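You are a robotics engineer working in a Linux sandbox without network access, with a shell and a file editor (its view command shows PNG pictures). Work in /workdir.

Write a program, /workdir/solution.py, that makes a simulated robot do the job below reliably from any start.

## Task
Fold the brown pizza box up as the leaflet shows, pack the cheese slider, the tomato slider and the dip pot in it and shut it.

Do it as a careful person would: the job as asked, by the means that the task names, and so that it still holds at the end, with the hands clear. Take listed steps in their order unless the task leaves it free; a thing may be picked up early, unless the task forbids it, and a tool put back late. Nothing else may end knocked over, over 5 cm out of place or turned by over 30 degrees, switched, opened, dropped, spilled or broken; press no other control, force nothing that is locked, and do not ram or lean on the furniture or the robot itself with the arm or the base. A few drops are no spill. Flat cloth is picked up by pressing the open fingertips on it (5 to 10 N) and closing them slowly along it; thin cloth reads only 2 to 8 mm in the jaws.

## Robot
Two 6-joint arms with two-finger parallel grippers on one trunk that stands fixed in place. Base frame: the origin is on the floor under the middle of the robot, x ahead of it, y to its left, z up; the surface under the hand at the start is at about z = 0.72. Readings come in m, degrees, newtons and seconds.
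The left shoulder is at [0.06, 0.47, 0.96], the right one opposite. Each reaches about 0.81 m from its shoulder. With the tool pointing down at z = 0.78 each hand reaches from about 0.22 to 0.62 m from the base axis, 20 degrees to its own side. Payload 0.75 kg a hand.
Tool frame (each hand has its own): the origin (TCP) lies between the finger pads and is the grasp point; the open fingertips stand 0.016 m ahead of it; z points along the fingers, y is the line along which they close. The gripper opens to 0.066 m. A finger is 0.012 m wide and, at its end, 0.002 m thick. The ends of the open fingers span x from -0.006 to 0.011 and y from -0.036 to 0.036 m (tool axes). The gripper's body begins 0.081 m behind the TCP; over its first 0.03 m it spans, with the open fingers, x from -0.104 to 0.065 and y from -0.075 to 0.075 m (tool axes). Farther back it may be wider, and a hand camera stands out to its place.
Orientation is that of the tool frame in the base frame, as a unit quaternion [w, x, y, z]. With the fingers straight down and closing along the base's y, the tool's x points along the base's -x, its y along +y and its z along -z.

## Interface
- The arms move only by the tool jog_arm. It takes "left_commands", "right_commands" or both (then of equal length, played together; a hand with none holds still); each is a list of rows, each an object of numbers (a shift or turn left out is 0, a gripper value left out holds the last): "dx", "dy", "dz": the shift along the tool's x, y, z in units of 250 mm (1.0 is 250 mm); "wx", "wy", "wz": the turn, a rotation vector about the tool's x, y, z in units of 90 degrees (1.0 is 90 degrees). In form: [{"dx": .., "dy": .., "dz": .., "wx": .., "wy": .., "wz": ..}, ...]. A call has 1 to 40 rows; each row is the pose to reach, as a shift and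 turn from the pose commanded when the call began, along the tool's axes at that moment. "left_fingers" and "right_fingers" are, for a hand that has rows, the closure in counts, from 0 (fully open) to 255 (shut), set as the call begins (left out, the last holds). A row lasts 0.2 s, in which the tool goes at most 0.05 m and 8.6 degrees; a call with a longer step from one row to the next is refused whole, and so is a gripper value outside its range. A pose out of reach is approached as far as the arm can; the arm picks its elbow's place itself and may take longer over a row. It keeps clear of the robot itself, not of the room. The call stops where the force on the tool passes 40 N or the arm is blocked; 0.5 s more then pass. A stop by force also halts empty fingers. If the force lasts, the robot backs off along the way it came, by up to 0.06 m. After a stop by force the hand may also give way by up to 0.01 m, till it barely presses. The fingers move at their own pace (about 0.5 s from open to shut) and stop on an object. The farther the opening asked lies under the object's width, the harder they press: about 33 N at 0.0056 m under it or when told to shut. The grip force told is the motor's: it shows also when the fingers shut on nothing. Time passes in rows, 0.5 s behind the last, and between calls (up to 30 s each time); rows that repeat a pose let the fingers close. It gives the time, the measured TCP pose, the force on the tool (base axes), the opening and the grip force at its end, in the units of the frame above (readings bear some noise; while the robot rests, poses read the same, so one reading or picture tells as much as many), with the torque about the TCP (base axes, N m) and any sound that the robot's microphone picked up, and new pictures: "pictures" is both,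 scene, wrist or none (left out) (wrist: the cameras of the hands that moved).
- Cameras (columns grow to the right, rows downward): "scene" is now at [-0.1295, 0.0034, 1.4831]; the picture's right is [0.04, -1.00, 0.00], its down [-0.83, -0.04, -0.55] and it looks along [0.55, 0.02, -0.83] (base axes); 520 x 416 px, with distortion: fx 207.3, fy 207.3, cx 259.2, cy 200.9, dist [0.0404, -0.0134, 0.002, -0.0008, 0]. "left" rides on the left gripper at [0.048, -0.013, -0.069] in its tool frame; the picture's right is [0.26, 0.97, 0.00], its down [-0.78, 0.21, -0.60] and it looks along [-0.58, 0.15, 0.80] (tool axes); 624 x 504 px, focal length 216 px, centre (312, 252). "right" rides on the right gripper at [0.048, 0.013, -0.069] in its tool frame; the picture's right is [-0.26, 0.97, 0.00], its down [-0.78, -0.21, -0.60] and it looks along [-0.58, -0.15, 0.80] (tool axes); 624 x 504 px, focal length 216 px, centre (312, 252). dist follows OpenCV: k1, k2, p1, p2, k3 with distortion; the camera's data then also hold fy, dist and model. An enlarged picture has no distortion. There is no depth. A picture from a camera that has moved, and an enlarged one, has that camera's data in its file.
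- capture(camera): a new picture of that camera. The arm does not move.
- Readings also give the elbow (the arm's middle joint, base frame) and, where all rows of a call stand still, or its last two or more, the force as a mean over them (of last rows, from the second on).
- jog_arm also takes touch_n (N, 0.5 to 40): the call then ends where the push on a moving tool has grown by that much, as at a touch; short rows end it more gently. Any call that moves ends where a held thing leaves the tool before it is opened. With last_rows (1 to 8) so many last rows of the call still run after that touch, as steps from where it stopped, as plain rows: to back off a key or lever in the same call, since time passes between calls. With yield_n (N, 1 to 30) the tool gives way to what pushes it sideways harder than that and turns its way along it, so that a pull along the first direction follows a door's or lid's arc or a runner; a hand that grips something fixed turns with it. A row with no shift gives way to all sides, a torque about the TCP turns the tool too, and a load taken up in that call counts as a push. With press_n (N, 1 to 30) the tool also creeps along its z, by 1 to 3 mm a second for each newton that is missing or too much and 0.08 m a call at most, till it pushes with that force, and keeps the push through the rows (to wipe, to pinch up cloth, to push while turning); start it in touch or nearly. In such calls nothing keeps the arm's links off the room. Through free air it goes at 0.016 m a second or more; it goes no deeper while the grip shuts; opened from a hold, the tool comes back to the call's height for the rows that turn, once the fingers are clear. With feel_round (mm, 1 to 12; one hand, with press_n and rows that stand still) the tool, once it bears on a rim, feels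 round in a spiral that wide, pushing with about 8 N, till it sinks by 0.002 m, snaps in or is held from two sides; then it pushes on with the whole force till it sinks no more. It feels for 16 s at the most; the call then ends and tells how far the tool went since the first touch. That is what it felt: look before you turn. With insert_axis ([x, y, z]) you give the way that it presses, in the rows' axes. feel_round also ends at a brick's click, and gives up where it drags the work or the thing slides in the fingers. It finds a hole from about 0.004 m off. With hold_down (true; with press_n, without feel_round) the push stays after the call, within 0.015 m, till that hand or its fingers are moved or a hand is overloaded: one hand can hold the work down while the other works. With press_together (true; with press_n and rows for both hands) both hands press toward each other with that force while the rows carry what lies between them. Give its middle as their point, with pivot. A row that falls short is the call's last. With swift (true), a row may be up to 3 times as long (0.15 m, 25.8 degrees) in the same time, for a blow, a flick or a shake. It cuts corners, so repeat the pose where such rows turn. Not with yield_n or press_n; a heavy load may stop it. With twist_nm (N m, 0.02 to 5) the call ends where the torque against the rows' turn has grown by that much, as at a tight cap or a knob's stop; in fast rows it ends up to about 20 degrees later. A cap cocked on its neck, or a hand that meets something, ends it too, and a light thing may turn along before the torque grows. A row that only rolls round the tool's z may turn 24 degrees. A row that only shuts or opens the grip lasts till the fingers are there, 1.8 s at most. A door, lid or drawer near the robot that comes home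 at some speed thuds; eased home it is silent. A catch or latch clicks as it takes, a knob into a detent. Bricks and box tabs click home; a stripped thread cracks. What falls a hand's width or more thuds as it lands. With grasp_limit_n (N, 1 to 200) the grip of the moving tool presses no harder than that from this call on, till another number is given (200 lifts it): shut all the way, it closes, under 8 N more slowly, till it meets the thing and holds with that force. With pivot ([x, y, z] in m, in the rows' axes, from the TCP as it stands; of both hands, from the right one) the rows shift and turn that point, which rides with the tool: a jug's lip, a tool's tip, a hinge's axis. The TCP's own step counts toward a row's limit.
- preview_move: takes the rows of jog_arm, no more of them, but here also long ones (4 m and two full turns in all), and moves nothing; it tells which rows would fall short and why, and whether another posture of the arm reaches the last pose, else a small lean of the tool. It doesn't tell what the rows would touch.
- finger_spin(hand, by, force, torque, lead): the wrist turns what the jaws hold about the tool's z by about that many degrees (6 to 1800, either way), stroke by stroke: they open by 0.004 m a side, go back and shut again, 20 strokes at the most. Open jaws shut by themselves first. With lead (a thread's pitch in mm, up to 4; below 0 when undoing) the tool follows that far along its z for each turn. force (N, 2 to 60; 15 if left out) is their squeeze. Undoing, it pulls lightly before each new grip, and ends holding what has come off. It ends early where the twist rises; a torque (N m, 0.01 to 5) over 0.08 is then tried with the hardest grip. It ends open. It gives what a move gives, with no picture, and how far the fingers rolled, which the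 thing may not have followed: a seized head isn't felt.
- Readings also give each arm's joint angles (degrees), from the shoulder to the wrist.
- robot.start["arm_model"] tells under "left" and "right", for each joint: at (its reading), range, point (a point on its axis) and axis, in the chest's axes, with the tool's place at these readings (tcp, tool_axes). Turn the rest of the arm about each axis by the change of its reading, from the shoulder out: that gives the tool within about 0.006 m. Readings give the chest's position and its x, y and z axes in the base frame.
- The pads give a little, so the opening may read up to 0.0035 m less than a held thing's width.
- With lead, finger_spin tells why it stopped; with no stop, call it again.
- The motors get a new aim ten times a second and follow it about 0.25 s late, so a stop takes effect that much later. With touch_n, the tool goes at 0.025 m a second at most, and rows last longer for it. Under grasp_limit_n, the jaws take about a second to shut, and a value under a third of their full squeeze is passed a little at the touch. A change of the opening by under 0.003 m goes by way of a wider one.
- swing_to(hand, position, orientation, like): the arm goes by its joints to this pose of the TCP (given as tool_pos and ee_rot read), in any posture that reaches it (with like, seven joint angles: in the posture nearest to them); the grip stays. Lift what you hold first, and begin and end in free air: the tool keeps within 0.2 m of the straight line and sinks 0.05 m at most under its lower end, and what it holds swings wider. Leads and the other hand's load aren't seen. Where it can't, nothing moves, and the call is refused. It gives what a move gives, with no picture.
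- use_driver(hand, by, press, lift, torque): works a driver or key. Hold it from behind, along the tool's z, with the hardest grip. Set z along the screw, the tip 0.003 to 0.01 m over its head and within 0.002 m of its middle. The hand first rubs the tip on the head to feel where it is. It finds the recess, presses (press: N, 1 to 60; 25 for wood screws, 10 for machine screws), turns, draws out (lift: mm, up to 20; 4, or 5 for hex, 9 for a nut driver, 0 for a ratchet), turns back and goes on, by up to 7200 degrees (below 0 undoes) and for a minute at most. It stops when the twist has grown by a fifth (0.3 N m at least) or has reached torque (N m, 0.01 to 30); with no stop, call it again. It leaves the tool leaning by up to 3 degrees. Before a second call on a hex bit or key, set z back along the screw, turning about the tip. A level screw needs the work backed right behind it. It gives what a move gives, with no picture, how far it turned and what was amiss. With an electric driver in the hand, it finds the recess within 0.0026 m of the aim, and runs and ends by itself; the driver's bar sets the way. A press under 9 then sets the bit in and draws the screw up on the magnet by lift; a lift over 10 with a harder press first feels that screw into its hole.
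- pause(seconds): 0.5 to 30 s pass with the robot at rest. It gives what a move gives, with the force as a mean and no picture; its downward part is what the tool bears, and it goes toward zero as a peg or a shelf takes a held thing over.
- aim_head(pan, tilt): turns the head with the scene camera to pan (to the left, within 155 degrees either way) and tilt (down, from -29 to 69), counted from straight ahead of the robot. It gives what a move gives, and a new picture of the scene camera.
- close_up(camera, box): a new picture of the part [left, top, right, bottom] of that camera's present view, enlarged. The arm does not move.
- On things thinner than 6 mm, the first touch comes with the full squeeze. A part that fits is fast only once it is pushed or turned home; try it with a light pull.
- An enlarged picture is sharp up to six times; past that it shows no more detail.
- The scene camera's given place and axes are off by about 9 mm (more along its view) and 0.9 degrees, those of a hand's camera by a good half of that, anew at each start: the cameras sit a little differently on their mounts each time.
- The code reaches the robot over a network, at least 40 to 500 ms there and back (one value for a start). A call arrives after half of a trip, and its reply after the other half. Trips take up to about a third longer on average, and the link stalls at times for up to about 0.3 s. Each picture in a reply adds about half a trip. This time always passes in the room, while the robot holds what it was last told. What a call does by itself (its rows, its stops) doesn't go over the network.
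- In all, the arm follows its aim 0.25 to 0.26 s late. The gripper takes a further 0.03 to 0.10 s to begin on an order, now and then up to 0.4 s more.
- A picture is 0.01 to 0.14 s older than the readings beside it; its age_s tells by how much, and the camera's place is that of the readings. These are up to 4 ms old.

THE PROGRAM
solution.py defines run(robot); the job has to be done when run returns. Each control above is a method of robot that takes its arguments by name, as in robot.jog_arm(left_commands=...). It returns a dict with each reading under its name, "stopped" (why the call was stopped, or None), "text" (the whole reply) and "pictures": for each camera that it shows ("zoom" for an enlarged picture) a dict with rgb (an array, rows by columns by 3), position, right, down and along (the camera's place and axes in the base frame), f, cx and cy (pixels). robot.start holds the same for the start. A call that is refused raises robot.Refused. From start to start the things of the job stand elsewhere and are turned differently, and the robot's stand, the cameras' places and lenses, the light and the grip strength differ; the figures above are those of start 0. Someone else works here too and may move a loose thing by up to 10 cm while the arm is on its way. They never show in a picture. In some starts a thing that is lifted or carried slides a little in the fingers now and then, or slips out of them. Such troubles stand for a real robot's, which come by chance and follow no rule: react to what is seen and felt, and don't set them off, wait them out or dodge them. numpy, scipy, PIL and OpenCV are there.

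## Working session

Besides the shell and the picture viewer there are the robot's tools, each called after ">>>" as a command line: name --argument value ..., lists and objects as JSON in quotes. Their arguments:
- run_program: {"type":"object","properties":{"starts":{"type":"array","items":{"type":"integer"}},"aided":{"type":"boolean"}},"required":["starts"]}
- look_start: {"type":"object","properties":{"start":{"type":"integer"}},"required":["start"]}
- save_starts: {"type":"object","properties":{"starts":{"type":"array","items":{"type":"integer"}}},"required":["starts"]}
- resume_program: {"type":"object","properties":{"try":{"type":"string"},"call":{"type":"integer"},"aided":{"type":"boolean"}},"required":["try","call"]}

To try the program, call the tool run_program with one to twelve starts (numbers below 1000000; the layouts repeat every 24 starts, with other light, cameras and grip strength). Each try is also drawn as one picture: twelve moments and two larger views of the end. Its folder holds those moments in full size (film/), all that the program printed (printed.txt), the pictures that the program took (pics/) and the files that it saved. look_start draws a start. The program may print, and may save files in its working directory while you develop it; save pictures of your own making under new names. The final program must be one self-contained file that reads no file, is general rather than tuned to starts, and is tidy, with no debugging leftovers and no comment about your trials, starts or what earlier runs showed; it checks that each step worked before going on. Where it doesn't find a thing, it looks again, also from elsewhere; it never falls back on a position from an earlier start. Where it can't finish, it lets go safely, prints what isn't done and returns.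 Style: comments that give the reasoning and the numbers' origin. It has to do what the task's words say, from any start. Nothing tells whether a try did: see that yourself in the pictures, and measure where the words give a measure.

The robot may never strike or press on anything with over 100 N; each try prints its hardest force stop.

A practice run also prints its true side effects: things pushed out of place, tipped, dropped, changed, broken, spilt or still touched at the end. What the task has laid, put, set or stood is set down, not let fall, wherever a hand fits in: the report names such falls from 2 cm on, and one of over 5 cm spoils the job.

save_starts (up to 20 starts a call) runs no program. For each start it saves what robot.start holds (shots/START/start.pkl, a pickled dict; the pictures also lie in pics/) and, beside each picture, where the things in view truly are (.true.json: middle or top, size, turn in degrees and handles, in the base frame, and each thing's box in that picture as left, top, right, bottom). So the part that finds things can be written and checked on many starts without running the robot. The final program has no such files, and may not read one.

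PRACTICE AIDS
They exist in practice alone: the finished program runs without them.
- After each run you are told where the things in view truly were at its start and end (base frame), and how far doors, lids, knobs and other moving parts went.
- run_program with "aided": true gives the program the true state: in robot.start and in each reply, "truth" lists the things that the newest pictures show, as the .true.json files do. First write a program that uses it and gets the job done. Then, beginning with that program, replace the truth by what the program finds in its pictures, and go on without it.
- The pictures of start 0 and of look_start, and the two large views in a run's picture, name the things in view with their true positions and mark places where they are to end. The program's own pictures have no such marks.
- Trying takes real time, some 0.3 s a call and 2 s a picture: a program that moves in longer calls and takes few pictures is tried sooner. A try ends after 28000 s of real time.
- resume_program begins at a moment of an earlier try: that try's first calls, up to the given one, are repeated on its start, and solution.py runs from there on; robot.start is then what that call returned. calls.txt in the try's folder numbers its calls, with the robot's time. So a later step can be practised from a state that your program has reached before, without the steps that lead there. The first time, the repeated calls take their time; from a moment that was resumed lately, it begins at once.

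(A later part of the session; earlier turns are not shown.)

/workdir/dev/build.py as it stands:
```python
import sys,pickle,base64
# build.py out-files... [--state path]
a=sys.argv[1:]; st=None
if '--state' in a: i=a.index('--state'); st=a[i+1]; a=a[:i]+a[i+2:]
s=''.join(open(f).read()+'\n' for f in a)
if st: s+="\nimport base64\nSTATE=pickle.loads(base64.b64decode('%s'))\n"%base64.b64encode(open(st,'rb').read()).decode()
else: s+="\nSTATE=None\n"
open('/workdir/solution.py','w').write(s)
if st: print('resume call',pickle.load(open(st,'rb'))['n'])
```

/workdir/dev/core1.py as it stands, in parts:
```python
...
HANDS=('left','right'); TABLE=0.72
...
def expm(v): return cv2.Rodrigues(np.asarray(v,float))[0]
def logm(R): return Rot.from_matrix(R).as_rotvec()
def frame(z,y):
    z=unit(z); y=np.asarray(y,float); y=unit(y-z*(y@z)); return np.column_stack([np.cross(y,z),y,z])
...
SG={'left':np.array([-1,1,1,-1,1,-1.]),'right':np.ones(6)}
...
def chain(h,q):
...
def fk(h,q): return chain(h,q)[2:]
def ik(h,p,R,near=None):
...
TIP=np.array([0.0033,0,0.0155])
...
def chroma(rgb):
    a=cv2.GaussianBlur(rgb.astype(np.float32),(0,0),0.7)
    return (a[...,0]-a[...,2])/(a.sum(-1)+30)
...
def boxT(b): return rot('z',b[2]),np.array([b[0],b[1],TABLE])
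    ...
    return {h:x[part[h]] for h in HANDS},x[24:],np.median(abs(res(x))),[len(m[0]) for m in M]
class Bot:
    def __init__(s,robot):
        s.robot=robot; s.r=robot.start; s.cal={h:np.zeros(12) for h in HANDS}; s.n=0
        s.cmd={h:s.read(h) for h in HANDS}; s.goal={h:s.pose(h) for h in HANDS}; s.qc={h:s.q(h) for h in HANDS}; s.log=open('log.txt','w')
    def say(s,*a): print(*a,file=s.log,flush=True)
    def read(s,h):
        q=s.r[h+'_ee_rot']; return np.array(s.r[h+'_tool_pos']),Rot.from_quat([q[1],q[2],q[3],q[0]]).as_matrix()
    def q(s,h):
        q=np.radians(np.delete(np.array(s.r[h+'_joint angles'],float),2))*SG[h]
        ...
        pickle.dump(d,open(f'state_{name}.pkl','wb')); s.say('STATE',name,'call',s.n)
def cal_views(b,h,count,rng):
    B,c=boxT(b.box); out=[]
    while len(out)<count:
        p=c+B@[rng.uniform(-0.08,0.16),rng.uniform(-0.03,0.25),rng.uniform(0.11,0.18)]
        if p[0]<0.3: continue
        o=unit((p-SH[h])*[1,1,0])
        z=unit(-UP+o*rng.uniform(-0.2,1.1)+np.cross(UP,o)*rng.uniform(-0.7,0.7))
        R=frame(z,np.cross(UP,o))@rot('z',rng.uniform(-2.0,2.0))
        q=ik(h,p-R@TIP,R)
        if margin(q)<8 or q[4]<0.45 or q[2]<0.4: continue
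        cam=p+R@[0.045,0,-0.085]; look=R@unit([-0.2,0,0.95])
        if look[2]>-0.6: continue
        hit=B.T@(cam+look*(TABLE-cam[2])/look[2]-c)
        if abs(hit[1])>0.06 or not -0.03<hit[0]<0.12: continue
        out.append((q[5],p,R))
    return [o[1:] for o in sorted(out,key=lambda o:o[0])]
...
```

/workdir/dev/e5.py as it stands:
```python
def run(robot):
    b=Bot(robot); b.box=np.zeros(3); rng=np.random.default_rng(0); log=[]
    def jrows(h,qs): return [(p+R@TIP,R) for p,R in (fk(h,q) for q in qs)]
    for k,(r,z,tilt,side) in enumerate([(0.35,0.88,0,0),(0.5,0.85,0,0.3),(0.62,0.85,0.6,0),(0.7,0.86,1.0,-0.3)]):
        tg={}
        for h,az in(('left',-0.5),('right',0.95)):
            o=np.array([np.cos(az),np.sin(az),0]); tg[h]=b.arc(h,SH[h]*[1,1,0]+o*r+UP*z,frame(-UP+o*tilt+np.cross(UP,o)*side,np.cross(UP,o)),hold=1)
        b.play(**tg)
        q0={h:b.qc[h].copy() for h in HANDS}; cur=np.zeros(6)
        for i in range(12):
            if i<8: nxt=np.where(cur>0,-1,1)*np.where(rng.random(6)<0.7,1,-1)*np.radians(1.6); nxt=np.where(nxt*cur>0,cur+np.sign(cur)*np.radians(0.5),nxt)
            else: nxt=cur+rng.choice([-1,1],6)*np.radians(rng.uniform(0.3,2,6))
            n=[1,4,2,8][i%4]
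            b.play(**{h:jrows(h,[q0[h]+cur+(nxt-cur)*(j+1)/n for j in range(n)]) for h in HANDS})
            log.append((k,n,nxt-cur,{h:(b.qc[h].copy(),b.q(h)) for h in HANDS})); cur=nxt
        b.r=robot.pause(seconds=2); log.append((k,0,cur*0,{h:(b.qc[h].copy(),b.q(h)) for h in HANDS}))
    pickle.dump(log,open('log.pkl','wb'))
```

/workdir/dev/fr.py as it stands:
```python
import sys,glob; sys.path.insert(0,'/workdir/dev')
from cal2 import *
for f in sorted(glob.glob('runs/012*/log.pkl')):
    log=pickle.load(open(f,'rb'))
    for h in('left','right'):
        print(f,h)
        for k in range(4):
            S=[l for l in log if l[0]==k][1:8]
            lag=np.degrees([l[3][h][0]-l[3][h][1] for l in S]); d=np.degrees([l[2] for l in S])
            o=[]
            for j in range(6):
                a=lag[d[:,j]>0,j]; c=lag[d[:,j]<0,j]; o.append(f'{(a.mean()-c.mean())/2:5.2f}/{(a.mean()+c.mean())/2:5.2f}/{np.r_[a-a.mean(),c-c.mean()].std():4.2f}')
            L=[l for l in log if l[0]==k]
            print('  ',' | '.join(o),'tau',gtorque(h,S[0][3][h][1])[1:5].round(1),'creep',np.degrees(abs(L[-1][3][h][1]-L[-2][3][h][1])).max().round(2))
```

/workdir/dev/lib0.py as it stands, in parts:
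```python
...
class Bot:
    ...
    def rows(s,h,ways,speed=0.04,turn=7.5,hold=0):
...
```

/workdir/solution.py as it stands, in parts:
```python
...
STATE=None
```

View /workdir/start0/pics/000_scene.png

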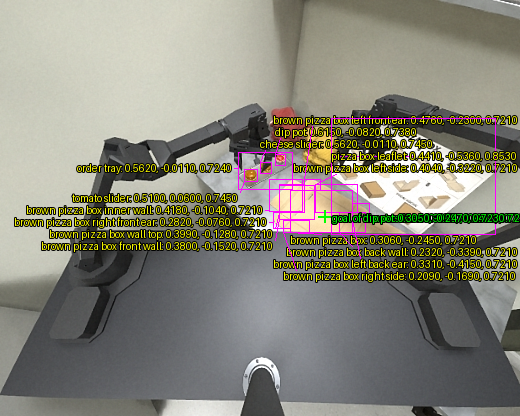

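```bash
cd /workdir; ls runs/011_start5 runs/011_start5/film v | head -100; cat runs/011_start5/calls.txt | head -30 | cut -c1-200; cat runs/011_start5/log.txt | head -60
```

```text
runs/011_start5:
calls.txt
film
film.png
log.txt
pics
printed.txt
solution.py
state_cal.pkl

runs/011_start5/film:
00_0s.png
01_12s.png
02_26s.png
03_37s.png
04_49s.png
05_65s.png
06_71s.png
07_83s.png
08_95s.png
09_108s.png
10_121s.png
11_129s.png

v:
m.png
scenes0.png
scenes1.png
z0.png
z1.png
z2.png
z3.png
z4.png
z5.png
z6.png
z7.png
1 2.5 s jog_arm
2 5.8 s jog_arm
3 9.1 s jog_arm
4 11.9 s jog_arm
5 16.4 s jog_arm
6 19.8 s jog_arm
7 22.5 s jog_arm
8 25.7 s jog_arm
9 31.8 s jog_arm
10 37.4 s jog_arm
11 43.1 s jog_arm
12 49.4 s jog_arm
13 55.3 s jog_arm
14 59.5 s jog_arm
15 65.5 s jog_arm
16 70.6 s jog_arm
17 74.6 s jog_arm
18 76.3 s jog_arm
19 77.9 s jog_arm
20 79.5 s jog_arm
21 81.0 s jog_arm
22 82.5 s jog_arm
23 84.1 s jog_arm
24 85.6 s jog_arm
25 87.2 s jog_arm
26 88.8 s jog_arm
27 90.4 s jog_arm
28 91.9 s jog_arm
29 93.5 s jog_arm
30 95.0 s jog_arm
    T 0 [0.385, -0.107, 0.721] 43.0 0 
cal 0.3252039760991443 [16, 150, 64, 79, 242, 133, 121, 94, 53, 91, 69, 47, 124, 48] [ 389.7 -107.8   42.7]
left [ 0.5  0.4 -0.3 -1.1 -1.  -2.9 -0.5  0.6 -0.3  1.5 -0.7 -1.6]
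right [-1.3  0.2 -0.4  2.3  0.5 -3.  -0.  -0.4  0.   5.7 -2.9 -0.1]
STATE cal call 17
18  r tip [ 44.9 -18.2  24. ] err [4.9 1.8 4. ] rot [ 0.1 -0.6  0.2] F [-0.7  0.5  2.1] gap 0.0
19 z=12 r tip [ 44.8 -18.5  16.4] err [4.8 1.5 4.4] rot [ 0.  -0.6  0.2] F [-1.   0.4  1. ] gap 0.0
20 z=8 r tip [ 45.  -18.5  13. ] err [5.  1.5 5. ] rot [ 0.  -0.6  0.2] F [-0.2  0.3  1.5] gap 0.0
21 z=5 r tip [ 44.2 -18.5   9. ] err [4.2 1.5 4. ] rot [ 0.  -0.4  0.2] F [-0.4  0.3  1.6] gap 0.0
22 z=3 r tip [ 45.  -18.9   8.2] err [5.  1.1 5.2] rot [-0.  -0.7  0.1] F [-0.7 -0.3  1.1] gap 0.0
23 z=1 r tip [ 43.7 -19.1   5.5] err [3.7 0.9 4.5] rot [ 0.  -0.4  0.1] F [-1.3  0.7  0.8] gap 0.0
24 z=-1 r tip [ 44.5 -18.9   4.9] err [4.5 1.1 5.9] rot [-0.1 -0.6  0.1] F [1.  0.  1.5] gap 0.0
25 z=-3 r tip [ 43.9 -19.1   3.5] err [3.9 0.9 6.5] rot [-0.  -0.5  0.1] F [-2.8  0.5  5.5] gap 0.0
26 z=-5 r tip [ 43.9 -19.1   3.5] err [3.9 0.9 8.5] rot [-0.  -0.5  0.1] F [-7.  -0.8  8.5] gap 0.0
27 z=-7 r tip [ 44.  -19.2   3.4] err [ 4.   0.8 10.4] rot [-0.1 -0.5  0.1] F [-5.7 -0.2 10.6] gap 0.0
28 z=-10 r tip [ 44.1 -19.2   3.4] err [ 4.1  0.8 13.4] rot [-0.1 -0.5  0.1] F [-10.4  -0.8  14.3] gap 0.0
29 z=-13 r tip [ 44.4 -19.2   3.4] err [ 4.4  0.8 16.4] rot [-0.1 -0.5  0.1] F [-9.7 -0.2 16.1] gap 0.0
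30 z=-7 r tip [ 44.4 -19.1   3.4] err [ 4.4  0.9 10.4] rot [-0.1 -0.6  0.1] F [-7.   0.1 12.4] gap 0.0
31 z=0 r tip [ 44.3 -19.1   3.5] err [4.3 0.9 3.5] rot [-0.1 -0.5  0.1] F [-0.5  1.3  3.5] gap 0.0
32 z=6 r tip [ 42.3 -19.1   3.6] err [ 2.3  0.9 -2.4] rot [-0.1  0.   0.1] F [ 3.7  0.6 -0.8] gap 0.0
33 z=12 r tip [ 38.8 -19.2   3.6] err [-1.2  0.8 -8.4] rot [-0.1  0.8  0.1] F [ 7.1  0.  -3.1] gap 0.0
   | 34 stopped in row 8 (right hand): the force on the tool changed by as much as was asked; the commanded pose now lies on the row's line, as far along as the tool got
STOP 34 stopped in row 8 (right hand): the force on the tool changed by as much as was asked; the commanded pose now lies on the row's line, as far along as the tool got
34 touch r tip [ 41.6 -19.    3.4] err [0. 0. 0.] rot [0. 0. 0.] F [-0.4  0.3 -0.8] gap 0.0
35 same r tip [ 41.3 -19.1   3.4] err [-0.2 -0.1 -0.1] rot [-0.  0. -0.] F [5.3 0.8 2.6] gap 0.0
36 up r tip [ 37.8 -19.4  15.4] err [-3.8 -0.4 -8. ] rot [-0.   0.8 -0. ] F [ 4.6  1.6 -3.2] gap 0.0
37 (3, 0, 0) r tip [ 39.6 -19.4  18.9] err [-5.  -0.3 -4.5] rot [-0.   0.8 -0. ] F [-2.5 -1.7 -0.7] gap 0.0
38 (3, 0, 0) r tip [ 45.1 -19.1  24.7] err [-2.5 -0.1  1.3] rot [-0.   0.2 -0. ] F [-5.7 -0.4  0.5] gap 0.0
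39 (3, 0, 0) r tip [ 48.7 -19.2  26.1] err [-1.9 -0.1  2.6] rot [-0.  -0.1 -0.1] F [-5.9 -0.3  0.6] gap 0.0
40 (-3, 0, 0) r tip [ 47.1 -19.   24.3] err [-0.5  0.   0.8] rot [-0.  0. -0.] F [ 4.3 -0.5  0.1] gap 0.0
41 (-3, 0, 0) r tip [ 44.2 -19.2  20.8] err [-0.4 -0.1 -2.6] rot [-0.   0.3 -0. ] F [ 4.   0.5 -1.7] gap 0.0
42 (-3, 0, 0) r tip [ 39.  -19.5  15.4] err [-2.5 -0.4 -8. ] rot [-0.   0.8 -0. ] F [ 6.5 -0.  -1.9] gap 0.0
43 (0, 3, 0) r tip [ 38.  -19.7  14.6] err [-3.6 -3.7 -8.8] rot [-0.1  1.  -0. ] F [ 7.  -0.2 -2. ] gap 0.0
44 (0, 3, 0) r tip [ 37.8 -16.9  14.9] err [-3.8 -3.9 -8.5] rot [-0.   0.9  0. ] F [ 4.5 -0.3 -2.4] gap 0.0
45 (0, 3, 0) r tip [ 37.8 -14.2  15.2] err [-3.7 -4.2 -8.2] rot [-0.   0.9  0.1] F [ 3.   0.3 -1.5] gap 0.0
46 (0, -3, 0) r tip [ 37.9 -14.2  15.4] err [-3.7 -1.1 -8. ] rot [-0.   0.9  0. ] F [ 5.9  0.2 -1.8] gap 0.0
47 (0, -3, 0) r tip [ 37.8 -14.3  15.6] err [-3.8  1.7 -7.8] rot [-0.   0.9  0.1] F [ 3.4  0.7 -1.1] gap 0.0
48 (0, -3, 0) r tip [ 37.9 -17.8  16.1] err [-3.7  1.2 -7.3] rot [-0.   0.9 -0. ] F [ 4.8  0.6 -2.8] gap 0.0
50 press r tip [ 41.3 -18.3   3.7] err [1.3 1.7 6.7] rot [ 0.  -0.4 -0. ] F [-2.1  0.6  0.9] gap 0.0
51 drag r tip [41.5 10.   3.4] err [  1.5 -10.    6.4] rot [-0.3 -0.3 -0.5] F [-5.4 -2.1  3.9] gap 0.0
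    T 51 [0.378, -0.098, 0.721] 45.0 0 
52 twist r tip [41.8 11.   3.6] err [ 1.8 -9.   6.6] rot [-0.4 -0.4 -1.3] F [-2.9 -1.8  6.5] gap 0.0
    T 52 [0.378, -0.098, 0.721] 45.0 0 
```

View /workdir/runs/011_start5/film.png

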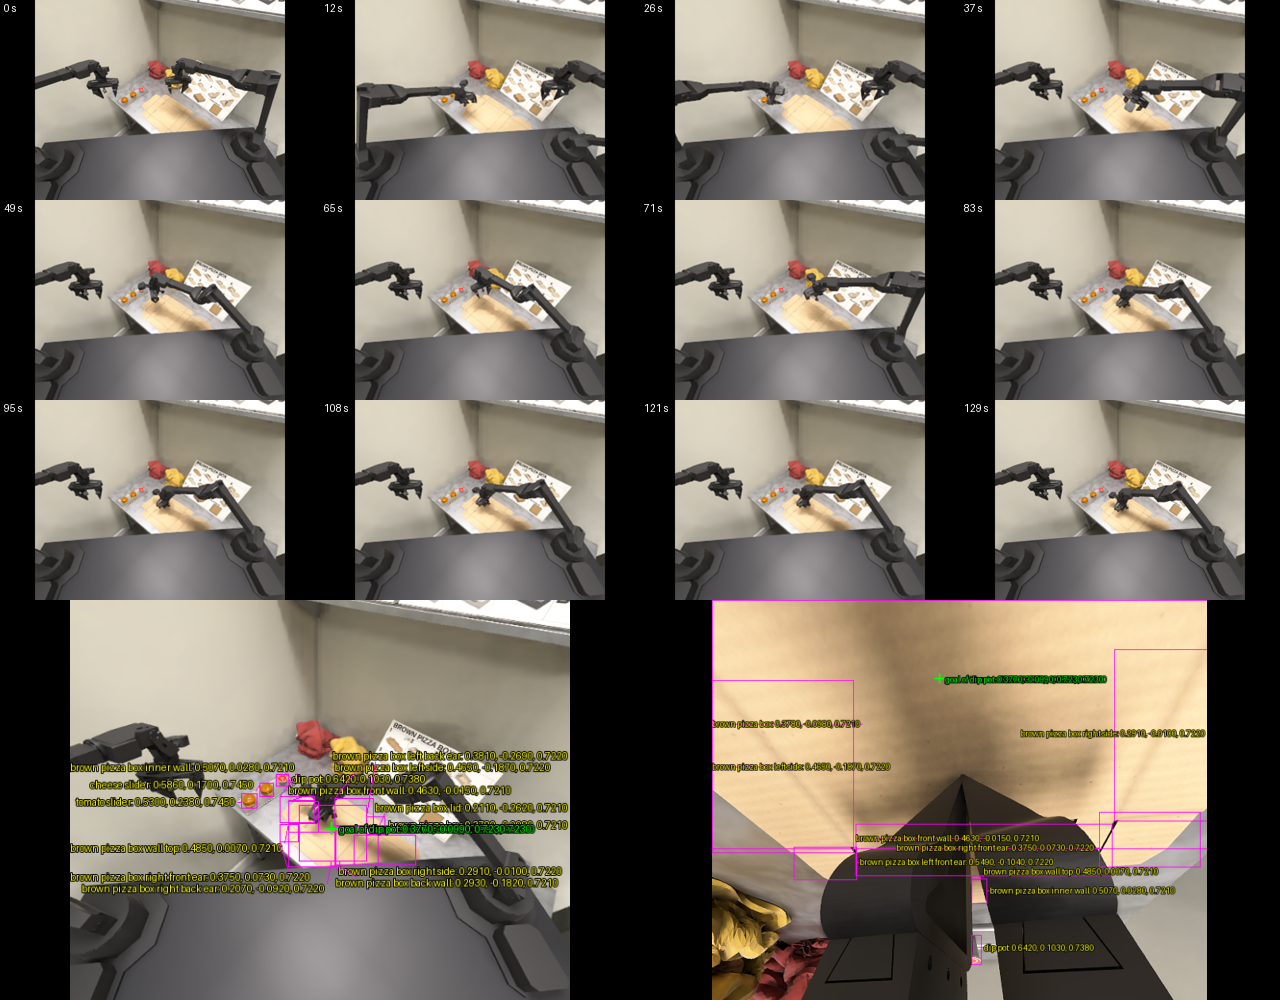

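```bash
cd /workdir; python3 -c "
from PIL import Image
import glob
for f in sorted(glob.glob('v/*.png')): print(f, Image.open(f).size)
for f in sorted(glob.glob('runs/011_start5/film/*'))[:1]: print(f, Image.open(f).size)
"; ls runs/00[3-7]*/pics | head -80; cat dev/cal2.py | head -40; cat dev/mont.py
```

```text
v/m.png (1560, 900)
v/scenes0.png (2080, 1248)
v/scenes1.png (2080, 1248)
v/z0.png (624, 504)
v/z1.png (624, 504)
v/z2.png (624, 504)
v/z3.png (624, 504)
v/z4.png (624, 504)
v/z5.png (624, 504)
v/z6.png (624, 504)
v/z7.png (624, 504)
runs/011_start5/film/00_0s.png (640, 400)
runs/003_start8/pics:
000_left.json
000_left.png
000_right.json
000_right.png
000_scene.json
000_scene.png
001_scene.json
001_scene.png
002_left.json
002_left.png
002_right.json
002_right.png
002_scene.json
002_scene.png
003_zoom.json
003_zoom.png
004_zoom.json
004_zoom.png
005_zoom.json
005_zoom.png
006_zoom.json
006_zoom.png
007_zoom.json
007_zoom.png

runs/004_start8/pics:
000_left.json
000_left.png
000_right.json
000_right.png
000_scene.json
000_scene.png
002_right.json
002_right.png
002_scene.json
002_scene.png
003_scene.json
003_scene.png
004_right.json
004_right.png
004_scene.json
004_scene.png
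005_zoom.json
005_zoom.png
007_right.json
007_right.png
008_right.json
008_right.png
010_right.json
010_right.png

runs/005_start8/pics:
000_left.json
000_left.png
000_right.json
000_right.png
000_scene.json
000_scene.png
002_right.json
002_right.png
003_right.json
003_right.png
005_zoom.json
005_zoom.png
006_zoom.json
006_zoom.png
007_zoom.json
007_zoom.png
008_zoom.json
008_zoom.png
009_zoom.json
009_zoom.png
010_zoom.json
010_zoom.png

runs/006_start8/pics:
000_left.json
000_left.png
000_right.json
import sys; sys.path.insert(0,'/workdir/dev')
from kin import *
import pickle
from scipy.optimize import least_squares
np.set_printoptions(precision=2,suppress=True,linewidth=200)
def gtorque(h,q):
    A,P,p,R=chain(h,q)
    ms=[(0.8,P[1]+(P[2]-P[1])*0.7,1),(0.8,P[2]+(P[4]-P[2])*0.55,2),(0.4,P[4]+(p-P[4])*0.25,4),(0.6,p+R@[-0.015,0,-0.10],5)]
    tau=np.zeros(6)
    for m,x,j in ms:
        for k in range(j+1): tau[k]+=A[k]@np.cross(x-P[k],[0,0,-9.81*m])
    return tau
if __name__=='__main__':
  for run in sys.argv[1:]:
    D=pickle.load(open(f'runs/{run}/cal.pkl','rb'))
    for h in('right','left'):
        S=[o for o in D if o['h']==h and o['kind']=='pose' and o['e']<0.45 and o['n']>110]
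        tm=S[0]['R'].T@(S[0]['tc0']-S[0]['p']); Rm=S[0]['R'].T@S[0]['Rc0']
        for o in S:
            o['tau']=gtorque(h,o['q']); o['lag']=ik(h,*o['cmd'],near=o['q'])-o['q']
        for mode in('off','off+flex','off+flex+sign','all'):
            def res(x,raw=False):
                out=[]
                for o in S:
                    dq=x[:6].copy()
                    if 'flex' in mode or mode=='all': dq+=x[12:18]*o['tau']
                    if 'sign' in mode or mode=='all': dq+=x[18:24]*np.tanh(o['tau']/0.02)
                    if mode=='all': dq+=x[24:30]*o['lag']*57
                    p0,R0=fk(h,o['q']); p,R=fk(h,o['q']+dq); p=p+o['p']-p0
                    Rc=R@Rm@Rot.from_rotvec(x[6:9]).as_matrix(); tc=p+R@(tm+x[9:12])
                    ref=o['c']; Rb=Rot.from_rotvec([0,0,x[32]]).as_matrix()
                    a=Rc.T@(Rb@(np.zeros(3))+ref+[x[30],x[31],0]-tc); b=o['Rc'].T@(ref-o['tc'])
                    out.append(np.r_[Rc@(a-b)*1000,Rot.from_matrix(Rb@o['Rc']@Rc.T).as_rotvec()*200])
                if raw: return np.array(out)
                return np.r_[np.ravel(out),x[:6]/0.05,x[6:9]/0.02,x[9:12]/0.01,x[12:30]/0.05,x[30:32]/0.0005,x[32]/0.005]
            x=least_squares(res,np.zeros(33),loss='soft_l1').x; e=res(x,True)
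            print(run,h,len(S),mode,'rms mm',np.sqrt((e[:,:3]**2).mean(0)),'deg',np.sqrt((e[:,3:]**2).mean(0))/200*57.3)
            if mode!='off+flex': print('   off',np.degrees(x[:6]),'cam',np.degrees(x[6:9]),x[9:12]*1000,'flex',np.degrees(x[12:18]),'sign',np.degrees(x[18:24]),'lag',x[24:30]*57)
import sys,numpy as np
from PIL import Image,ImageDraw
def mont(files,out,cols=3,w=None):
    ims=[Image.open(f).convert('RGB') for f in files]
    W=w or max(i.width for i in ims); ims=[i.resize((W,int(i.height*W/i.width)),Image.LANCZOS) for i in ims]; H=max(i.height for i in ims)
    rows=(len(ims)+cols-1)//cols
    M=Image.new('RGB',(W*cols,H*rows))
    for k,(i,f) in enumerate(zip(ims,files)):
        ImageDraw.Draw(i).text((3,3),f.split('/')[-1],fill=(255,0,255))
        M.paste(i,(k%cols*W,k//cols*H))
    M.save(out)
if __name__=='__main__':
    mont(sys.argv[4:],sys.argv[1],int(sys.argv[2]),int(sys.argv[3]) or None)
```

```bash
cd /workdir; sed -i 's/n=\[1,4,2,8\]\[i%4\]/n=[3,4,3,8][i%4]/' dev/e5.py; python3 dev/build.py dev/core1.py dev/e5.py; python3 dev/mont.py v/m.png 4 400 v/z*.png
```

```text
(no output)
```

>>> run_program --starts '[5,30]'

```text
start 5: the program ran to its end; ended at 99 s after 56 calls; force stops 0; side effects: none; picture: runs/013_start5/film.png
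truly, at the start (base frame, m): brown pizza box middle [0.385, -0.107, 0.721], turned 133.0 degrees; cheese slider middle [0.586, 0.17, 0.745], turned 40.0 degrees; brown pizza box inside top [0.383, -0.108, 0.723], turned 133.0 degrees; tomato slider middle [0.53, 0.238, 0.745], turned 80.0 degrees; dip pot middle [0.642, 0.103, 0.738], turned 40.0 degrees; brown pizza box left side middle [0.47, -0.197, 0.721], turned to 0.0 degrees (shut 90.0, open 0.0); brown pizza box back wall middle [0.298, -0.189, 0.721], turned to -0.0 degrees (shut 90.0, open 0.0); brown pizza box left back ear middle [0.384, -0.278, 0.721], turned to 0.0 degrees (shut 90.0, open 0.0); brown pizza box front wall middle [0.472, -0.025, 0.721], turned to -0.0 degrees (shut 90.0, open 0.0); brown pizza box right side middle [0.3, -0.017, 0.721], turned to 0.0 degrees (shut 90.0, open 0.0); brown pizza box left front ear middle [0.555, -0.117, 0.721], turned to -0.0 degrees (shut 90.0, open 0.0); brown pizza box right back ear middle [0.214, -0.097, 0.721], turned to 0.0 degrees (shut 90.0, open 0.0); brown pizza box wall top middle [0.494, -0.004, 0.721], turned to -0.0 degrees (shut 90.0, open 0.0); brown pizza box lid middle [0.215, -0.267, 0.721], turned to 0.0 degrees (shut 90.0, open 0.0); brown pizza box inner wall middle [0.516, 0.017, 0.721], turned to -0.0 degrees (shut 90.0, open 0.0); brown pizza box right front ear middle [0.385, 0.064, 0.721], turned to -0.0 degrees (shut 90.0, open 0.0)
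truly, at the end (base frame, m): brown pizza box middle [0.385, -0.107, 0.721], turned 133.0 degrees; cheese slider middle [0.586, 0.17, 0.745], turned 40.0 degrees; brown pizza box inside top [0.383, -0.108, 0.723], turned 133.0 degrees; tomato slider middle [0.53, 0.238, 0.745], turned 80.0 degrees; dip pot middle [0.642, 0.103, 0.738], turned 40.0 degrees; brown pizza box right front ear middle [0.385, 0.064, 0.721], turned to -0.0 degrees (shut 90.0, open 0.0); order tray middle [0.586, 0.17, 0.724], turned 40.0 degrees; brown pizza box inner wall middle [0.516, 0.017, 0.721], turned to -0.0 degrees (shut 90.0, open 0.0); brown pizza box wall top middle [0.494, -0.004, 0.721], turned to -0.0 degrees (shut 90.0, open 0.0); brown pizza box front wall middle [0.472, -0.025, 0.721], turned to -0.0 degrees (shut 90.0, open 0.0); brown pizza box right side middle [0.3, -0.017, 0.721], turned to 0.0 degrees (shut 90.0, open 0.0); brown pizza box left front ear middle [0.555, -0.117, 0.721], turned to -0.0 degrees (shut 90.0, open 0.0); brown pizza box right back ear middle [0.214, -0.097, 0.721], turned to 0.0 degrees (shut 90.0, open 0.0); brown pizza box left side middle [0.47, -0.197, 0.721], turned to 0.0 degrees (shut 90.0, open 0.0); brown pizza box back wall middle [0.298, -0.189, 0.721], turned to -0.0 degrees (shut 90.0, open 0.0); red t-shirt middle [0.904, -0.061, 0.764], its own corners (two of the hem, then the upper outer ends) [[0.844, -0.132, 0.723], [0.899, -0.039, 0.722], [0.938, -0.208, 0.732], [0.814, -0.066, 0.721]], the middle of its top edge [1.004, -0.005, 0.724], 12% lying open
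truly, parts that move: brown pizza box left side turns from 90 (shut) to 0 (open) degrees: 0 at the start, 0 to 0 on the way, 0 at the end; brown pizza box back wall turns from 90 (shut) to 0 (open) degrees: -0 at the start, -0 to -0 on the way, -0 at the end; brown pizza box left back ear turns from 90 (shut) to 0 (open) degrees: 0 at the start, 0 to 0 on the way, 0 at the end; brown pizza box front wall turns from 90 (shut) to 0 (open) degrees: -0 at the start, -0 to -0 on the way, -0 at the end; brown pizza box right side turns from 90 (shut) to 0 (open) degrees: 0 at the start, 0 to 0 on the way, 0 at the end; brown pizza box left front ear turns from 90 (shut) to 0 (open) degrees: -0 at the start, -0 to -0 on the way, -0 at the end; brown pizza box right back ear turns from 90 (shut) to 0 (open) degrees: 0 at the start, 0 to 0 on the way, 0 at the end; brown pizza box wall top turns from 90 (shut) to 0 (open) degrees: -0 at the start, -0 to -0 on the way, -0 at the end

start 30: the program ran to its end; ended at 91 s after 56 calls; force stops 1, the hardest at 40 N; side effects: none; picture: runs/013_start30/film.png
truly, at the start (base frame, m): brown pizza box middle [0.314, -0.227, 0.721], turned 131.0 degrees; cheese slider middle [0.552, 0.115, 0.745], turned 143.0 degrees; brown pizza box inside top [0.313, -0.228, 0.723], turned 131.0 degrees; tomato slider middle [0.499, 0.044, 0.745], turned -177.0 degrees; dip pot middle [0.604, 0.185, 0.738], turned 143.0 degrees; brown pizza box left side middle [0.395, -0.321, 0.721], turned to 0.0 degrees (shut 90.0, open 0.0); brown pizza box left front ear middle [0.484, -0.245, 0.721], turned to -0.0 degrees (shut 90.0, open 0.0); brown pizza box front wall middle [0.405, -0.149, 0.721], turned to -0.0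 degrees (shut 90.0, open 0.0); brown pizza box right front ear middle [0.323, -0.056, 0.721], turned to -0.0 degrees (shut 90.0, open 0.0); brown pizza box wall top middle [0.428, -0.129, 0.721], turned to -0.0 degrees (shut 90.0, open 0.0); brown pizza box inner wall middle [0.452, -0.11, 0.721], turned to -0.0 degrees (shut 90.0, open 0.0); brown pizza box left back ear middle [0.306, -0.398, 0.721], turned to 0.0 degrees (shut 90.0, open 0.0); order tray middle [0.552, 0.115, 0.724], turned 143.0 degrees; brown pizza box back wall middle [0.224, -0.305, 0.721], turned to -0.0 degrees (shut 90.0, open 0.0); brown pizza box right side middle [0.234, -0.133, 0.721], turned to 0.0 degrees (shut 90.0, open 0.0); pizza box leaflet middle [0.486, -0.587, 0.853], turned -138.0 degrees
truly, at the end (base frame, m): brown pizza box middle [0.314, -0.227, 0.721], turned 131.0 degrees; cheese slider middle [0.552, 0.115, 0.745], turned 143.0 degrees; brown pizza box inside top [0.313, -0.228, 0.723], turned 131.0 degrees; tomato slider middle [0.499, 0.044, 0.745], turned -177.0 degrees; dip pot middle [0.604, 0.185, 0.738], turned 143.0 degrees; order tray middle [0.552, 0.115, 0.724], turned 143.0 degrees; brown pizza box right front ear middle [0.323, -0.056, 0.721], turned to -0.0 degrees (shut 90.0, open 0.0); brown pizza box inner wall middle [0.452, -0.11, 0.721], turned to -0.0 degrees (shut 90.0, open 0.0); brown pizza box wall top middle [0.428, -0.129, 0.721], turned to -0.0 degrees (shut 90.0, open 0.0); brown pizza box front wall middle [0.405, -0.149, 0.721], turned to -0.0 degrees (shut 90.0, open 0.0); brown pizza box right side middle [0.234, -0.133, 0.721], turned to 0.0 degrees (shut 90.0, open 0.0); brown pizza box left front ear middle [0.484, -0.245, 0.721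], turned to -0.0 degrees (shut 90.0, open 0.0); red t-shirt middle [0.869, -0.167, 0.764], its own corners (two of the hem, then the upper outer ends) [[0.808, -0.238, 0.723], [0.863, -0.145, 0.722], [0.903, -0.314, 0.732], [0.779, -0.173, 0.721]], the middle of its top edge [0.969, -0.111, 0.724], 12% lying open; brown pizza box left side middle [0.395, -0.321, 0.721], turned to 0.0 degrees (shut 90.0, open 0.0); brown pizza box back wall middle [0.224, -0.305, 0.721], turned to -0.0 degrees (shut 90.0, open 0.0)
truly, parts that move: brown pizza box left side turns from 90 (shut) to 0 (open) degrees: 0 at the start, 0 to 0 on the way, 0 at the end; brown pizza box left front ear turns from 90 (shut) to 0 (open) degrees: -0 at the start, -0 to -0 on the way, -0 at the end; brown pizza box front wall turns from 90 (shut) to 0 (open) degrees: -0 at the start, -0 to -0 on the way, -0 at the end; brown pizza box right front ear turns from 90 (shut) to 0 (open) degrees: -0 at the start, -0 to -0 on the way, -0 at the end; brown pizza box wall top turns from 90 (shut) to 0 (open) degrees: -0 at the start, -0 to -0 on the way, -0 at the end; brown pizza box inner wall turns from 90 (shut) to 0 (open) degrees: -0 at the start, -0 to -0 on the way, -0 at the end; brown pizza box left back ear turns from 90 (shut) to 0 (open) degrees: 0 at the start, 0 to 0 on the way, 0 at the end; brown pizza box back wall turns from 90 (shut) to 0 (open) degrees: -0 at the start, -0 to -0 on the way, -0 at the end
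```

```bash
cd /workdir; sed -i 's/runs\/012/runs\/013/' dev/fr.py; python3 dev/fr.py; cat runs/013_start30/log.txt | head
```

```text
runs/013_start30/log.pkl left
    0.31/-0.08/0.16 |  0.48/ 0.01/0.08 |  0.34/-0.11/0.16 |  0.16/ 0.63/0.07 |  0.16/ 0.07/0.17 |  0.21/-0.35/0.19 tau [ 6.1  3.7 -0.   0.1] creep 0.09
    0.34/ 0.04/0.09 |  0.77/-0.35/0.08 |  0.23/ 0.01/0.15 |  0.19/ 0.59/0.04 |  0.10/-0.03/0.23 |  0.27/-0.18/0.19 tau [ 9.1  4.  -0.2  0. ] creep 0.06
    0.31/-0.05/0.04 |  0.89/-0.50/0.09 |  0.38/-0.09/0.20 |  0.20/ 0.75/0.10 |  0.17/-0.26/0.19 |  0.25/-0.29/0.15 tau [9.9 4.3 0.  0.4] creep 0.09
    1.12/ 0.87/0.54 |  1.10/ 0.81/0.35 |  0.54/-0.56/0.33 |  0.36/ 0.20/0.29 |  0.19/-0.08/0.33 | -0.07/-0.22/0.30 tau [10.4  4.6  0.1  0.5] creep 0.51
runs/013_start30/log.pkl right
    0.27/ 0.04/0.15 |  0.58/-0.15/0.15 |  0.48/-0.10/0.10 |  0.07/ 0.53/0.13 |  0.20/ 0.04/0.10 |  0.26/-0.25/0.17 tau [ 6.1  3.7 -0.   0.1] creep 0.12
    0.33/ 0.03/0.06 |  0.77/-0.62/0.12 |  0.38/ 0.33/0.12 |  0.15/ 0.60/0.10 |  0.15/-0.28/0.15 |  0.28/-0.32/0.11 tau [ 9.2  4.  -0.2  0. ] creep 0.12
    0.33/ 0.03/0.09 |  0.80/-0.71/0.05 |  0.48/ 0.23/0.10 |  0.14/ 0.67/0.22 |  0.17/-0.43/0.14 |  0.34/-0.27/0.10 tau [9.9 4.3 0.  0.4] creep 0.07
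    0.16/ 0.53/0.07 |  0.96/ 0.98/0.12 |  0.35/-0.62/0.23 |  0.36/-1.28/0.44 |  0.21/-0.24/0.17 | -0.14/ 1.24/0.38 tau [10.4  4.6  0.1  0.5] creep 0.12
runs/013_start5/log.pkl left
    0.33/ 0.04/0.11 |  0.56/-0.11/0.04 |  0.42/ 0.03/0.05 |  0.09/ 0.12/0.10 |  0.13/-0.11/0.25 |  0.27/-0.13/0.15 tau [ 6.1  3.7 -0.   0.1] creep 0.11
    0.22/ 0.03/0.11 |  0.75/-0.64/0.09 |  0.36/ 0.32/0.17 |  0.16/ 0.05/0.10 |  0.06/-0.31/0.18 |  0.29/-0.13/0.15 tau [ 9.2  4.  -0.2  0. ] creep 0.13
    0.27/ 0.01/0.12 |  0.84/-0.79/0.14 |  0.24/ 0.46/0.31 |  0.15/ 0.09/0.20 |  0.17/-0.54/0.40 |  0.48/-0.17/0.22 tau [10.   4.3  0.   0.4] creep 0.1
    0.21/ 0.06/0.08 |  0.91/-0.83/0.18 |  0.51/ 0.27/0.35 |  0.12/-0.27/0.40 |  0.30/-0.58/0.24 |  0.05/ 0.23/0.28 tau [10.8  4.6  0.2  0.5] creep 0.06
runs/013_start5/log.pkl right
    0.25/-0.06/0.09 |  0.49/ 0.10/0.06 |  0.35/-0.24/0.07 |  0.15/ 0.31/0.10 |  0.05/ 0.32/0.11 |  0.22/-0.19/0.13 tau [ 6.1  3.7 -0.   0.1] creep 0.07
    0.23/-0.04/0.07 |  0.83/-0.32/0.12 |  0.30/ 0.12/0.28 |  0.23/ 0.35/0.10 |  0.10/-0.16/0.19 |  0.32/-0.10/0.14 tau [ 9.2  4.  -0.2  0. ] creep 0.13
    0.22/ 0.07/0.08 |  0.80/-0.47/0.09 |  0.47/ 0.08/0.16 |  0.15/ 0.25/0.15 |  0.22/-0.29/0.13 |  0.28/-0.07/0.10 tau [9.9 4.3 0.  0.4] creep 0.08
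    0.23/-0.05/0.11 |  0.89/-0.74/0.15 |  0.33/ 0.16/0.23 |  0.15/ 0.50/0.27 |  0.10/-0.40/0.16 |  0.05/-0.23/0.16 tau [10.8  4.6  0.2  0.5] creep 0.25
   | 40 stops so far: 1, the hardest at 40 N
   | 40 stopped in row 4 (left hand): the force on the tool passed its limit at 40 N (the readings are from after the stop); the commanded pose is now the measured one
STOP 40 stopped in row 4 (left hand): the force on the tool passed its limit at 40 N (the readings are from after the stop); the commanded pose is now the measured one
   | 41 stops so far: 1, the hardest at 40 N
   | 42 stops so far: 1, the hardest at 40 N
   | 43 stops so far: 1, the hardest at 40 N
   | 44 stops so far: 1, the hardest at 40 N
   | 45 stops so far: 1, the hardest at 40 N
   | 46 stops so far: 1, the hardest at 40 N
   | 47 stops so far: 1, the hardest at 40 N
```

```bash
cd /workdir; python3 - <<'E'
s=open('dev/core1.py').read()
a=s.index('class Bot:'); b=s.index('def cal_views')
new='''
def load(h,q):
    A,P,p,R=chain(h,q)
    ms=[(0.8,P[1]+(P[2]-P[1])*0.7),(0.8,P[2]+(P[4]-P[2])*0.55),(0.4,P[4]+(p-P[4])*0.25),(0.6,p+R@[-0.015,0,-0.10])]
    return sum(A[1]@np.cross(x-P[1],[0,0,-9.81*m]) for m,x in ms)
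def friction(h,q):
    t=load(h,q)
    return np.radians([0.28,0.085*t,0.38,0.15,0.14,0.27]),np.radians([0,-0.15*(t-6),0.08*(t-7),0.3,-0.1*(t-7),-0.2])
class Bot:
    def __init__(s,robot):
        s.robot=robot; s.r=robot.start; s.cal={h:np.zeros(12) for h in HANDS}; s.n=0
        s.cmd={h:s.read(h) for h in HANDS}; s.qd={h:s.q(h) for h in HANDS}; s.log=open('log.txt','w')
        s.sgn={h:np.zeros(6) for h in HANDS}; s.bias={h:np.zeros(6) for h in HANDS}
    def restore(s,S):
        S=dict(S)
        if 'qc' in S: S['qd']=S.pop('qc'); S.pop('goal')
        s.__dict__.update(S)
    def say(s,*a): print(*a,file=s.log,flush=True)
    def read(s,h):
        q=s.r[h+'_ee_rot']; return np.array(s.r[h+'_tool_pos']),Rot.from_quat([q[1],q[2],q[3],q[0]]).as_matrix()
    def q(s,h):
        q=np.radians(np.delete(np.array(s.r[h+'_joint angles'],float),2))*SG[h]
        for _ in range(2):
            A,P,p,R=chain(h,q); J=np.r_[np.cross(A,p-P).T/0.0001,A.T/0.0012,np.eye(6)/0.0005]
            pr,Rr=s.read(h); q=q+np.linalg.lstsq(J,np.r_[(pr-p)/0.0001,logm(Rr@R.T)/0.0012,np.zeros(6)],rcond=None)[0]
        return q
    def tip(s,h,q):
        p,R=fk(h,q+s.cal[h][:6]); return p+R@TIP,R
    def pose(s,h): return s.tip(h,s.q(h))
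    def goal(s,h): return s.tip(h,s.qd[h])
    def view(s,h):
        p=s.r['pictures'][h]
        return dict(h=h,q=s.q(h),K=np.array([p['f'],p['cx'],p['cy']]),C=chroma(p['rgb']),V=p['rgb'].max(-1).astype(np.float32),G=p['rgb'].mean(-1))
    def sync(s,h): pass
    def learn(s,h,gain=1.0): s.bias[h]=s.bias[h]+gain*(s.qd[h]-s.q(h))
    def line(s,h,ways,speed=0.04,turn=6.5,hold=0):
        p,R=s.goal(h); out=[]
        for (p1,R1) in ways:
            p1=np.asarray(p1,float); R1=R if R1 is None else R1; rv=logm(R.T@R1)
            n=max(1,int(np.ceil(max(np.linalg.norm(p1-p)/speed,np.degrees(np.linalg.norm(rv))/turn))))
            for k in range(1,n+1): out.append((p+(p1-p)*k/n,R@expm(rv*k/n)))
            p,R=p1,R1
        return out+[out[-1]]*hold
    def arc(s,h,p,R,speed=0.03,turn=6.5,hold=0,flip=False):
        q0=s.qd[h]+s.cal[h][:6]; q1=ik(h,np.asarray(p)-R@TIP,R,q0 if flip else None)
        if q1 is None: raise RuntimeError(f'unreachable {h} {np.asarray(p)*1000}')
        P=[fk(h,q0+(q1-q0)*t) for t in np.linspace(0,1,21)]
        n=int(np.ceil(20*max(max(np.linalg.norm(a[0]-b[0])/speed,np.degrees(np.linalg.norm(logm(a[1].T@b[1])))/turn) for a,b in zip(P,P[1:]))+1e-6))
        out=[fk(h,q0+(q1-q0)*k/n) for k in range(1,n+1)]; out=[(p+R@TIP,R) for p,R in out]
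        return out+[out[-1]]*hold
    def fly(s,h,p,R,speed=0.03,hold=0,fingers=None,**kw):
        if fingers is not None: kw[h+'_fingers']=fingers
        return s.play(**{h:s.arc(h,p,R,speed,hold=hold)},**kw)
    def play(s,left=None,right=None,**kw):
        seqs={h:q for h,q in(('left',left),('right',right)) if q}
        n=max(len(q) for q in seqs.values())
        seqs={h:q+[q[-1]]*(n-len(q)) for h,q in seqs.items()}
        pics=kw.pop('pictures','none')
        for i in range(0,n,40):
            a=dict(kw); last={}
            for h,seq in seqs.items():
                p0,R0=s.cmd[h]; rows=[]; q=s.qd[h]; sg=s.sgn[h]
                for p,R in seq[i:i+40]:
                    qn=ik(h,p-R@TIP,R,q+s.cal[h][:6])
                    if qn is None: raise RuntimeError(f'unreachable {h} {p*1000}')
                    qn=qn-s.cal[h][:6]; sg=np.clip(sg+(qn-q)/np.radians(0.08),-1,1); q=qn
                    band,sag=friction(h,q); pc,Rc=fk(h,q+band*sg+sag+s.bias[h])
                    rows.append(dict(zip(('dx','dy','dz','wx','wy','wz'),map(float,np.r_[R0.T@(pc-p0)/0.25,logm(R0.T@Rc)/(np.pi/2)]))))
                a[h+'_commands']=rows; last[h]=(q,(pc,Rc),sg)
            a['pictures']=pics if i+40>=n else 'none'
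            s.r=s.robot.jog_arm(**a); s.n+=1
            for h in seqs: s.qd[h],s.cmd[h],s.sgn[h]=last[h]
            for l in s.r['text'].split('\\n'):
                if not l.startswith(('t:','left_','right_','chest','head pan','left joints allow','right joints allow','stops so far','picture','scene','left:','right:','truth')): s.say('   |',s.n,l[:250])
            if s.r['stopped']:
                s.say('STOP',s.n,s.r['stopped'])
                for h in seqs: s.cmd[h]=s.read(h); s.qd[h]=s.q(h)
                break
        return s.r
    def go(s,h,p,R=None,speed=0.03,hold=0,fingers=None,**kw):
        if fingers is not None: kw[h+'_fingers']=fingers
        return s.play(**{h:s.line(h,[(p,R)],speed,hold=hold)},**kw)
    def cap(s,cam):
        r=s.robot.capture(camera=cam); s.n+=1; return r
    def show(s,h,tag='',off=(0,0,0)):
        p,R=s.pose(h); pc,Rc=s.goal(h); B,c=boxT(s.box); p=p+R@off; pc=pc+Rc@off
        s.say(s.n,tag,h[0],'tip',B.T@(p-c)*1000,'err',B.T@(p-pc)*1000,'F',B.T@s.r[h+'_wrist_force'],'gap',round(s.r[h+'_finger_gap']*1000,1))
    def truth(s,r=None):
        T={t['name'].replace('brown pizza box','').strip() or 'box':t for t in (r or s.r).get('truth',[])}
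        ab=lambda k:''.join(w[0] for w in k.split()).upper() if ' ' in k else k
        o=' '.join(f"{ab(k)}={t['now']:.0f}" for k,t in sorted(T.items()) if 'now' in t and abs(t['now'])>0.4)
        s.say('    T',s.n,T['box']['centre'],T['box']['yaw']-90,T['box']['tilt'],o) if 'box' in T else s.say('    T',o)
        return T
    def save(s,name):
        d={k:v for k,v in s.__dict__.items() if k not in('robot','r','log')}
        pickle.dump(d,open(f'state_{name}.pkl','wb')); s.say('STATE',name,'call',s.n)
'''
open('dev/core2.py','w').write(s[:a]+new.lstrip('\n')+s[b:])
E
cat > dev/e6.py <<'E'
def run(robot):
    b=Bot(robot); b.restore(STATE)
    B,c=boxT(b.box); W=lambda *p:c+B@np.array(p,float)/1000
    Rr=B@frame([0,0.5,-0.87],[-1,0,0])
    b.fly('right',W(0,0,25),Rr,hold=1); b.learn('right'); b.show('right')
    b.go('right',W(0,0,10),hold=1,speed=0.005); b.show('right')
    b.go('right',W(0,0,-4),hold=1,speed=0.005); b.show('right')
    g=np.radians(35); Rl=B@frame([0,-np.sin(g),-np.cos(g)],[0,1,0]); off=np.array([0,0.0125,0])
    F=lambda v,z,u=0:W(u,v,z)-Rl@off
    b.fly('left',F(160,60),Rl,fingers=160)
    b.go('left',F(160,15),hold=1,speed=0.01); b.learn('left'); b.show('left','',off)
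    for v,z in((160,6),(160,-2),(154,-2),(150,-2),(147,-2),(147,3),(146,7),(143,12),(138,16),(130,28)):
        b.go('left',F(v,z),hold=1,speed=0.003,pictures='scene' if z>0 and v<150 or v==147 else 'none'); b.show('left',f'{v},{z}',off)
        if z>0 and v<150 or v==147: b.truth()
    b.cap('left'); b.save('up')
    A=lambda a,r=42:F(96.5+r*np.cos(np.radians(a))+1.5*np.sin(np.radians(a)),1.5+r*np.sin(np.radians(a))-1.5*np.cos(np.radians(a)))
    cur=40
    for top,back in((45,8),(70,25),(90,40),(110,55),(125,70),(140,80)):
        b.play(left=b.line('left',[(A(a),None) for a in np.linspace(cur,top,8)],0.005,hold=1),pictures='scene'); b.show('left',f'top {top}',off); b.truth()
        b.play(left=b.line('left',[(A(a),None) for a in np.linspace(top,back,8)],0.005,hold=1),pictures='scene'); b.show('left',f'back {back}',off); b.truth(); cur=back
    b.r=robot.pause(seconds=20); b.n+=1; b.truth(b.cap('scene')); b.cap('left'); b.cap('right')
E
python3 dev/build.py dev/core2.py dev/e6.py --state runs/011_start5/state_cal.pkl
python3 - <<'E'
import sys; sys.path.insert(0,'/workdir')
from solution import *
B,c=boxT(STATE['box']); W=lambda *p:c+B@np.array(p,float)/1000
Rr=B@frame([0,0.5,-0.87],[-1,0,0]); print(np.degrees(ik('right',W(0,0,0)-Rr@TIP,Rr)))
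g=np.radians(35); Rl=B@frame([0,-np.sin(g),-np.cos(g)],[0,1,0])
for v,z in((150,0),(50,40)): print(np.degrees(ik('left',W(0,v,z)-Rl@TIP,Rl)))
E
```

```text
resume call 17
[  35.5   49.9   81.8   35.7   58.  -119.1]
[-68.6  40.6 106.7  92.2  12.  160. ]
[ -64.4   47.1   80.9   28.6   20.6 -131.2]
```

```bash
cd /workdir; cat > dev/e6.py <<'E'
def run(robot):
    b=Bot(robot); b.restore(STATE)
    B,c=boxT(b.box); W=lambda *p:c+B@np.array(p,float)/1000
    Rr=B@frame([0,0.5,-0.87],[-1,0,0])
    b.fly('right',W(0,0,25),Rr,hold=1); b.learn('right'); b.show('right')
    b.go('right',W(0,0,10),hold=1,speed=0.005); b.show('right')
    b.go('right',W(0,0,-4),hold=1,speed=0.005); b.show('right')
    g=np.radians(20); Rl=B@frame([0,-np.sin(g),-np.cos(g)],[0,1,0]); off=np.array([0,0.0125,0])
    F=lambda v,z,u=0:W(u,v,z)-Rl@off
    b.fly('left',F(160,60),Rl,fingers=160)
    b.go('left',F(160,15),hold=1,speed=0.01); b.learn('left'); b.show('left','',off)
    for v,z in((160,6),(160,-1),(154,-1),(150,-1),(147,-1)):
        b.go('left',F(v,z),hold=1,speed=0.003); b.show('left',f'{v},{z}',off)
    b.cap('left')
    A=lambda a,r=42:F(96.5+r*np.cos(np.radians(a))+1.5*np.sin(np.radians(a)),1.5+r*np.sin(np.radians(a))-1.5*np.cos(np.radians(a)))
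    for a in(4,10,20,30,40):
        b.go('left',A(a,50.5),hold=1,speed=0.003,pictures='scene'); b.show('left',f'a={a}',off); b.truth()
    b.cap('left'); b.save('up')
    b.go('left',F(160,25),hold=1,speed=0.005,pictures='scene'); b.show('left',f'off',off); b.truth()
    b.go('left',F(156,4),hold=1,speed=0.005); b.go('left',A(15),hold=1,speed=0.005,pictures='scene'); b.truth()
    cur=15
    for top,back in((70,25),(90,40),(110,55),(125,70),(140,80)):
        b.play(left=b.line('left',[(A(a),None) for a in np.linspace(cur,top,8)],0.005,hold=1),pictures='scene'); b.show('left',f'top {top}',off); b.truth()
        b.play(left=b.line('left',[(A(a),None) for a in np.linspace(top,back,8)],0.005,hold=1),pictures='scene'); b.show('left',f'back {back}',off); b.truth(); cur=back
    b.r=robot.pause(seconds=20); b.n+=1; b.truth(b.cap('scene')); b.cap('left'); b.cap('right')
E
python3 dev/build.py dev/core2.py dev/e6.py --state runs/011_start5/state_cal.pkl
```

```text
resume call 17
```

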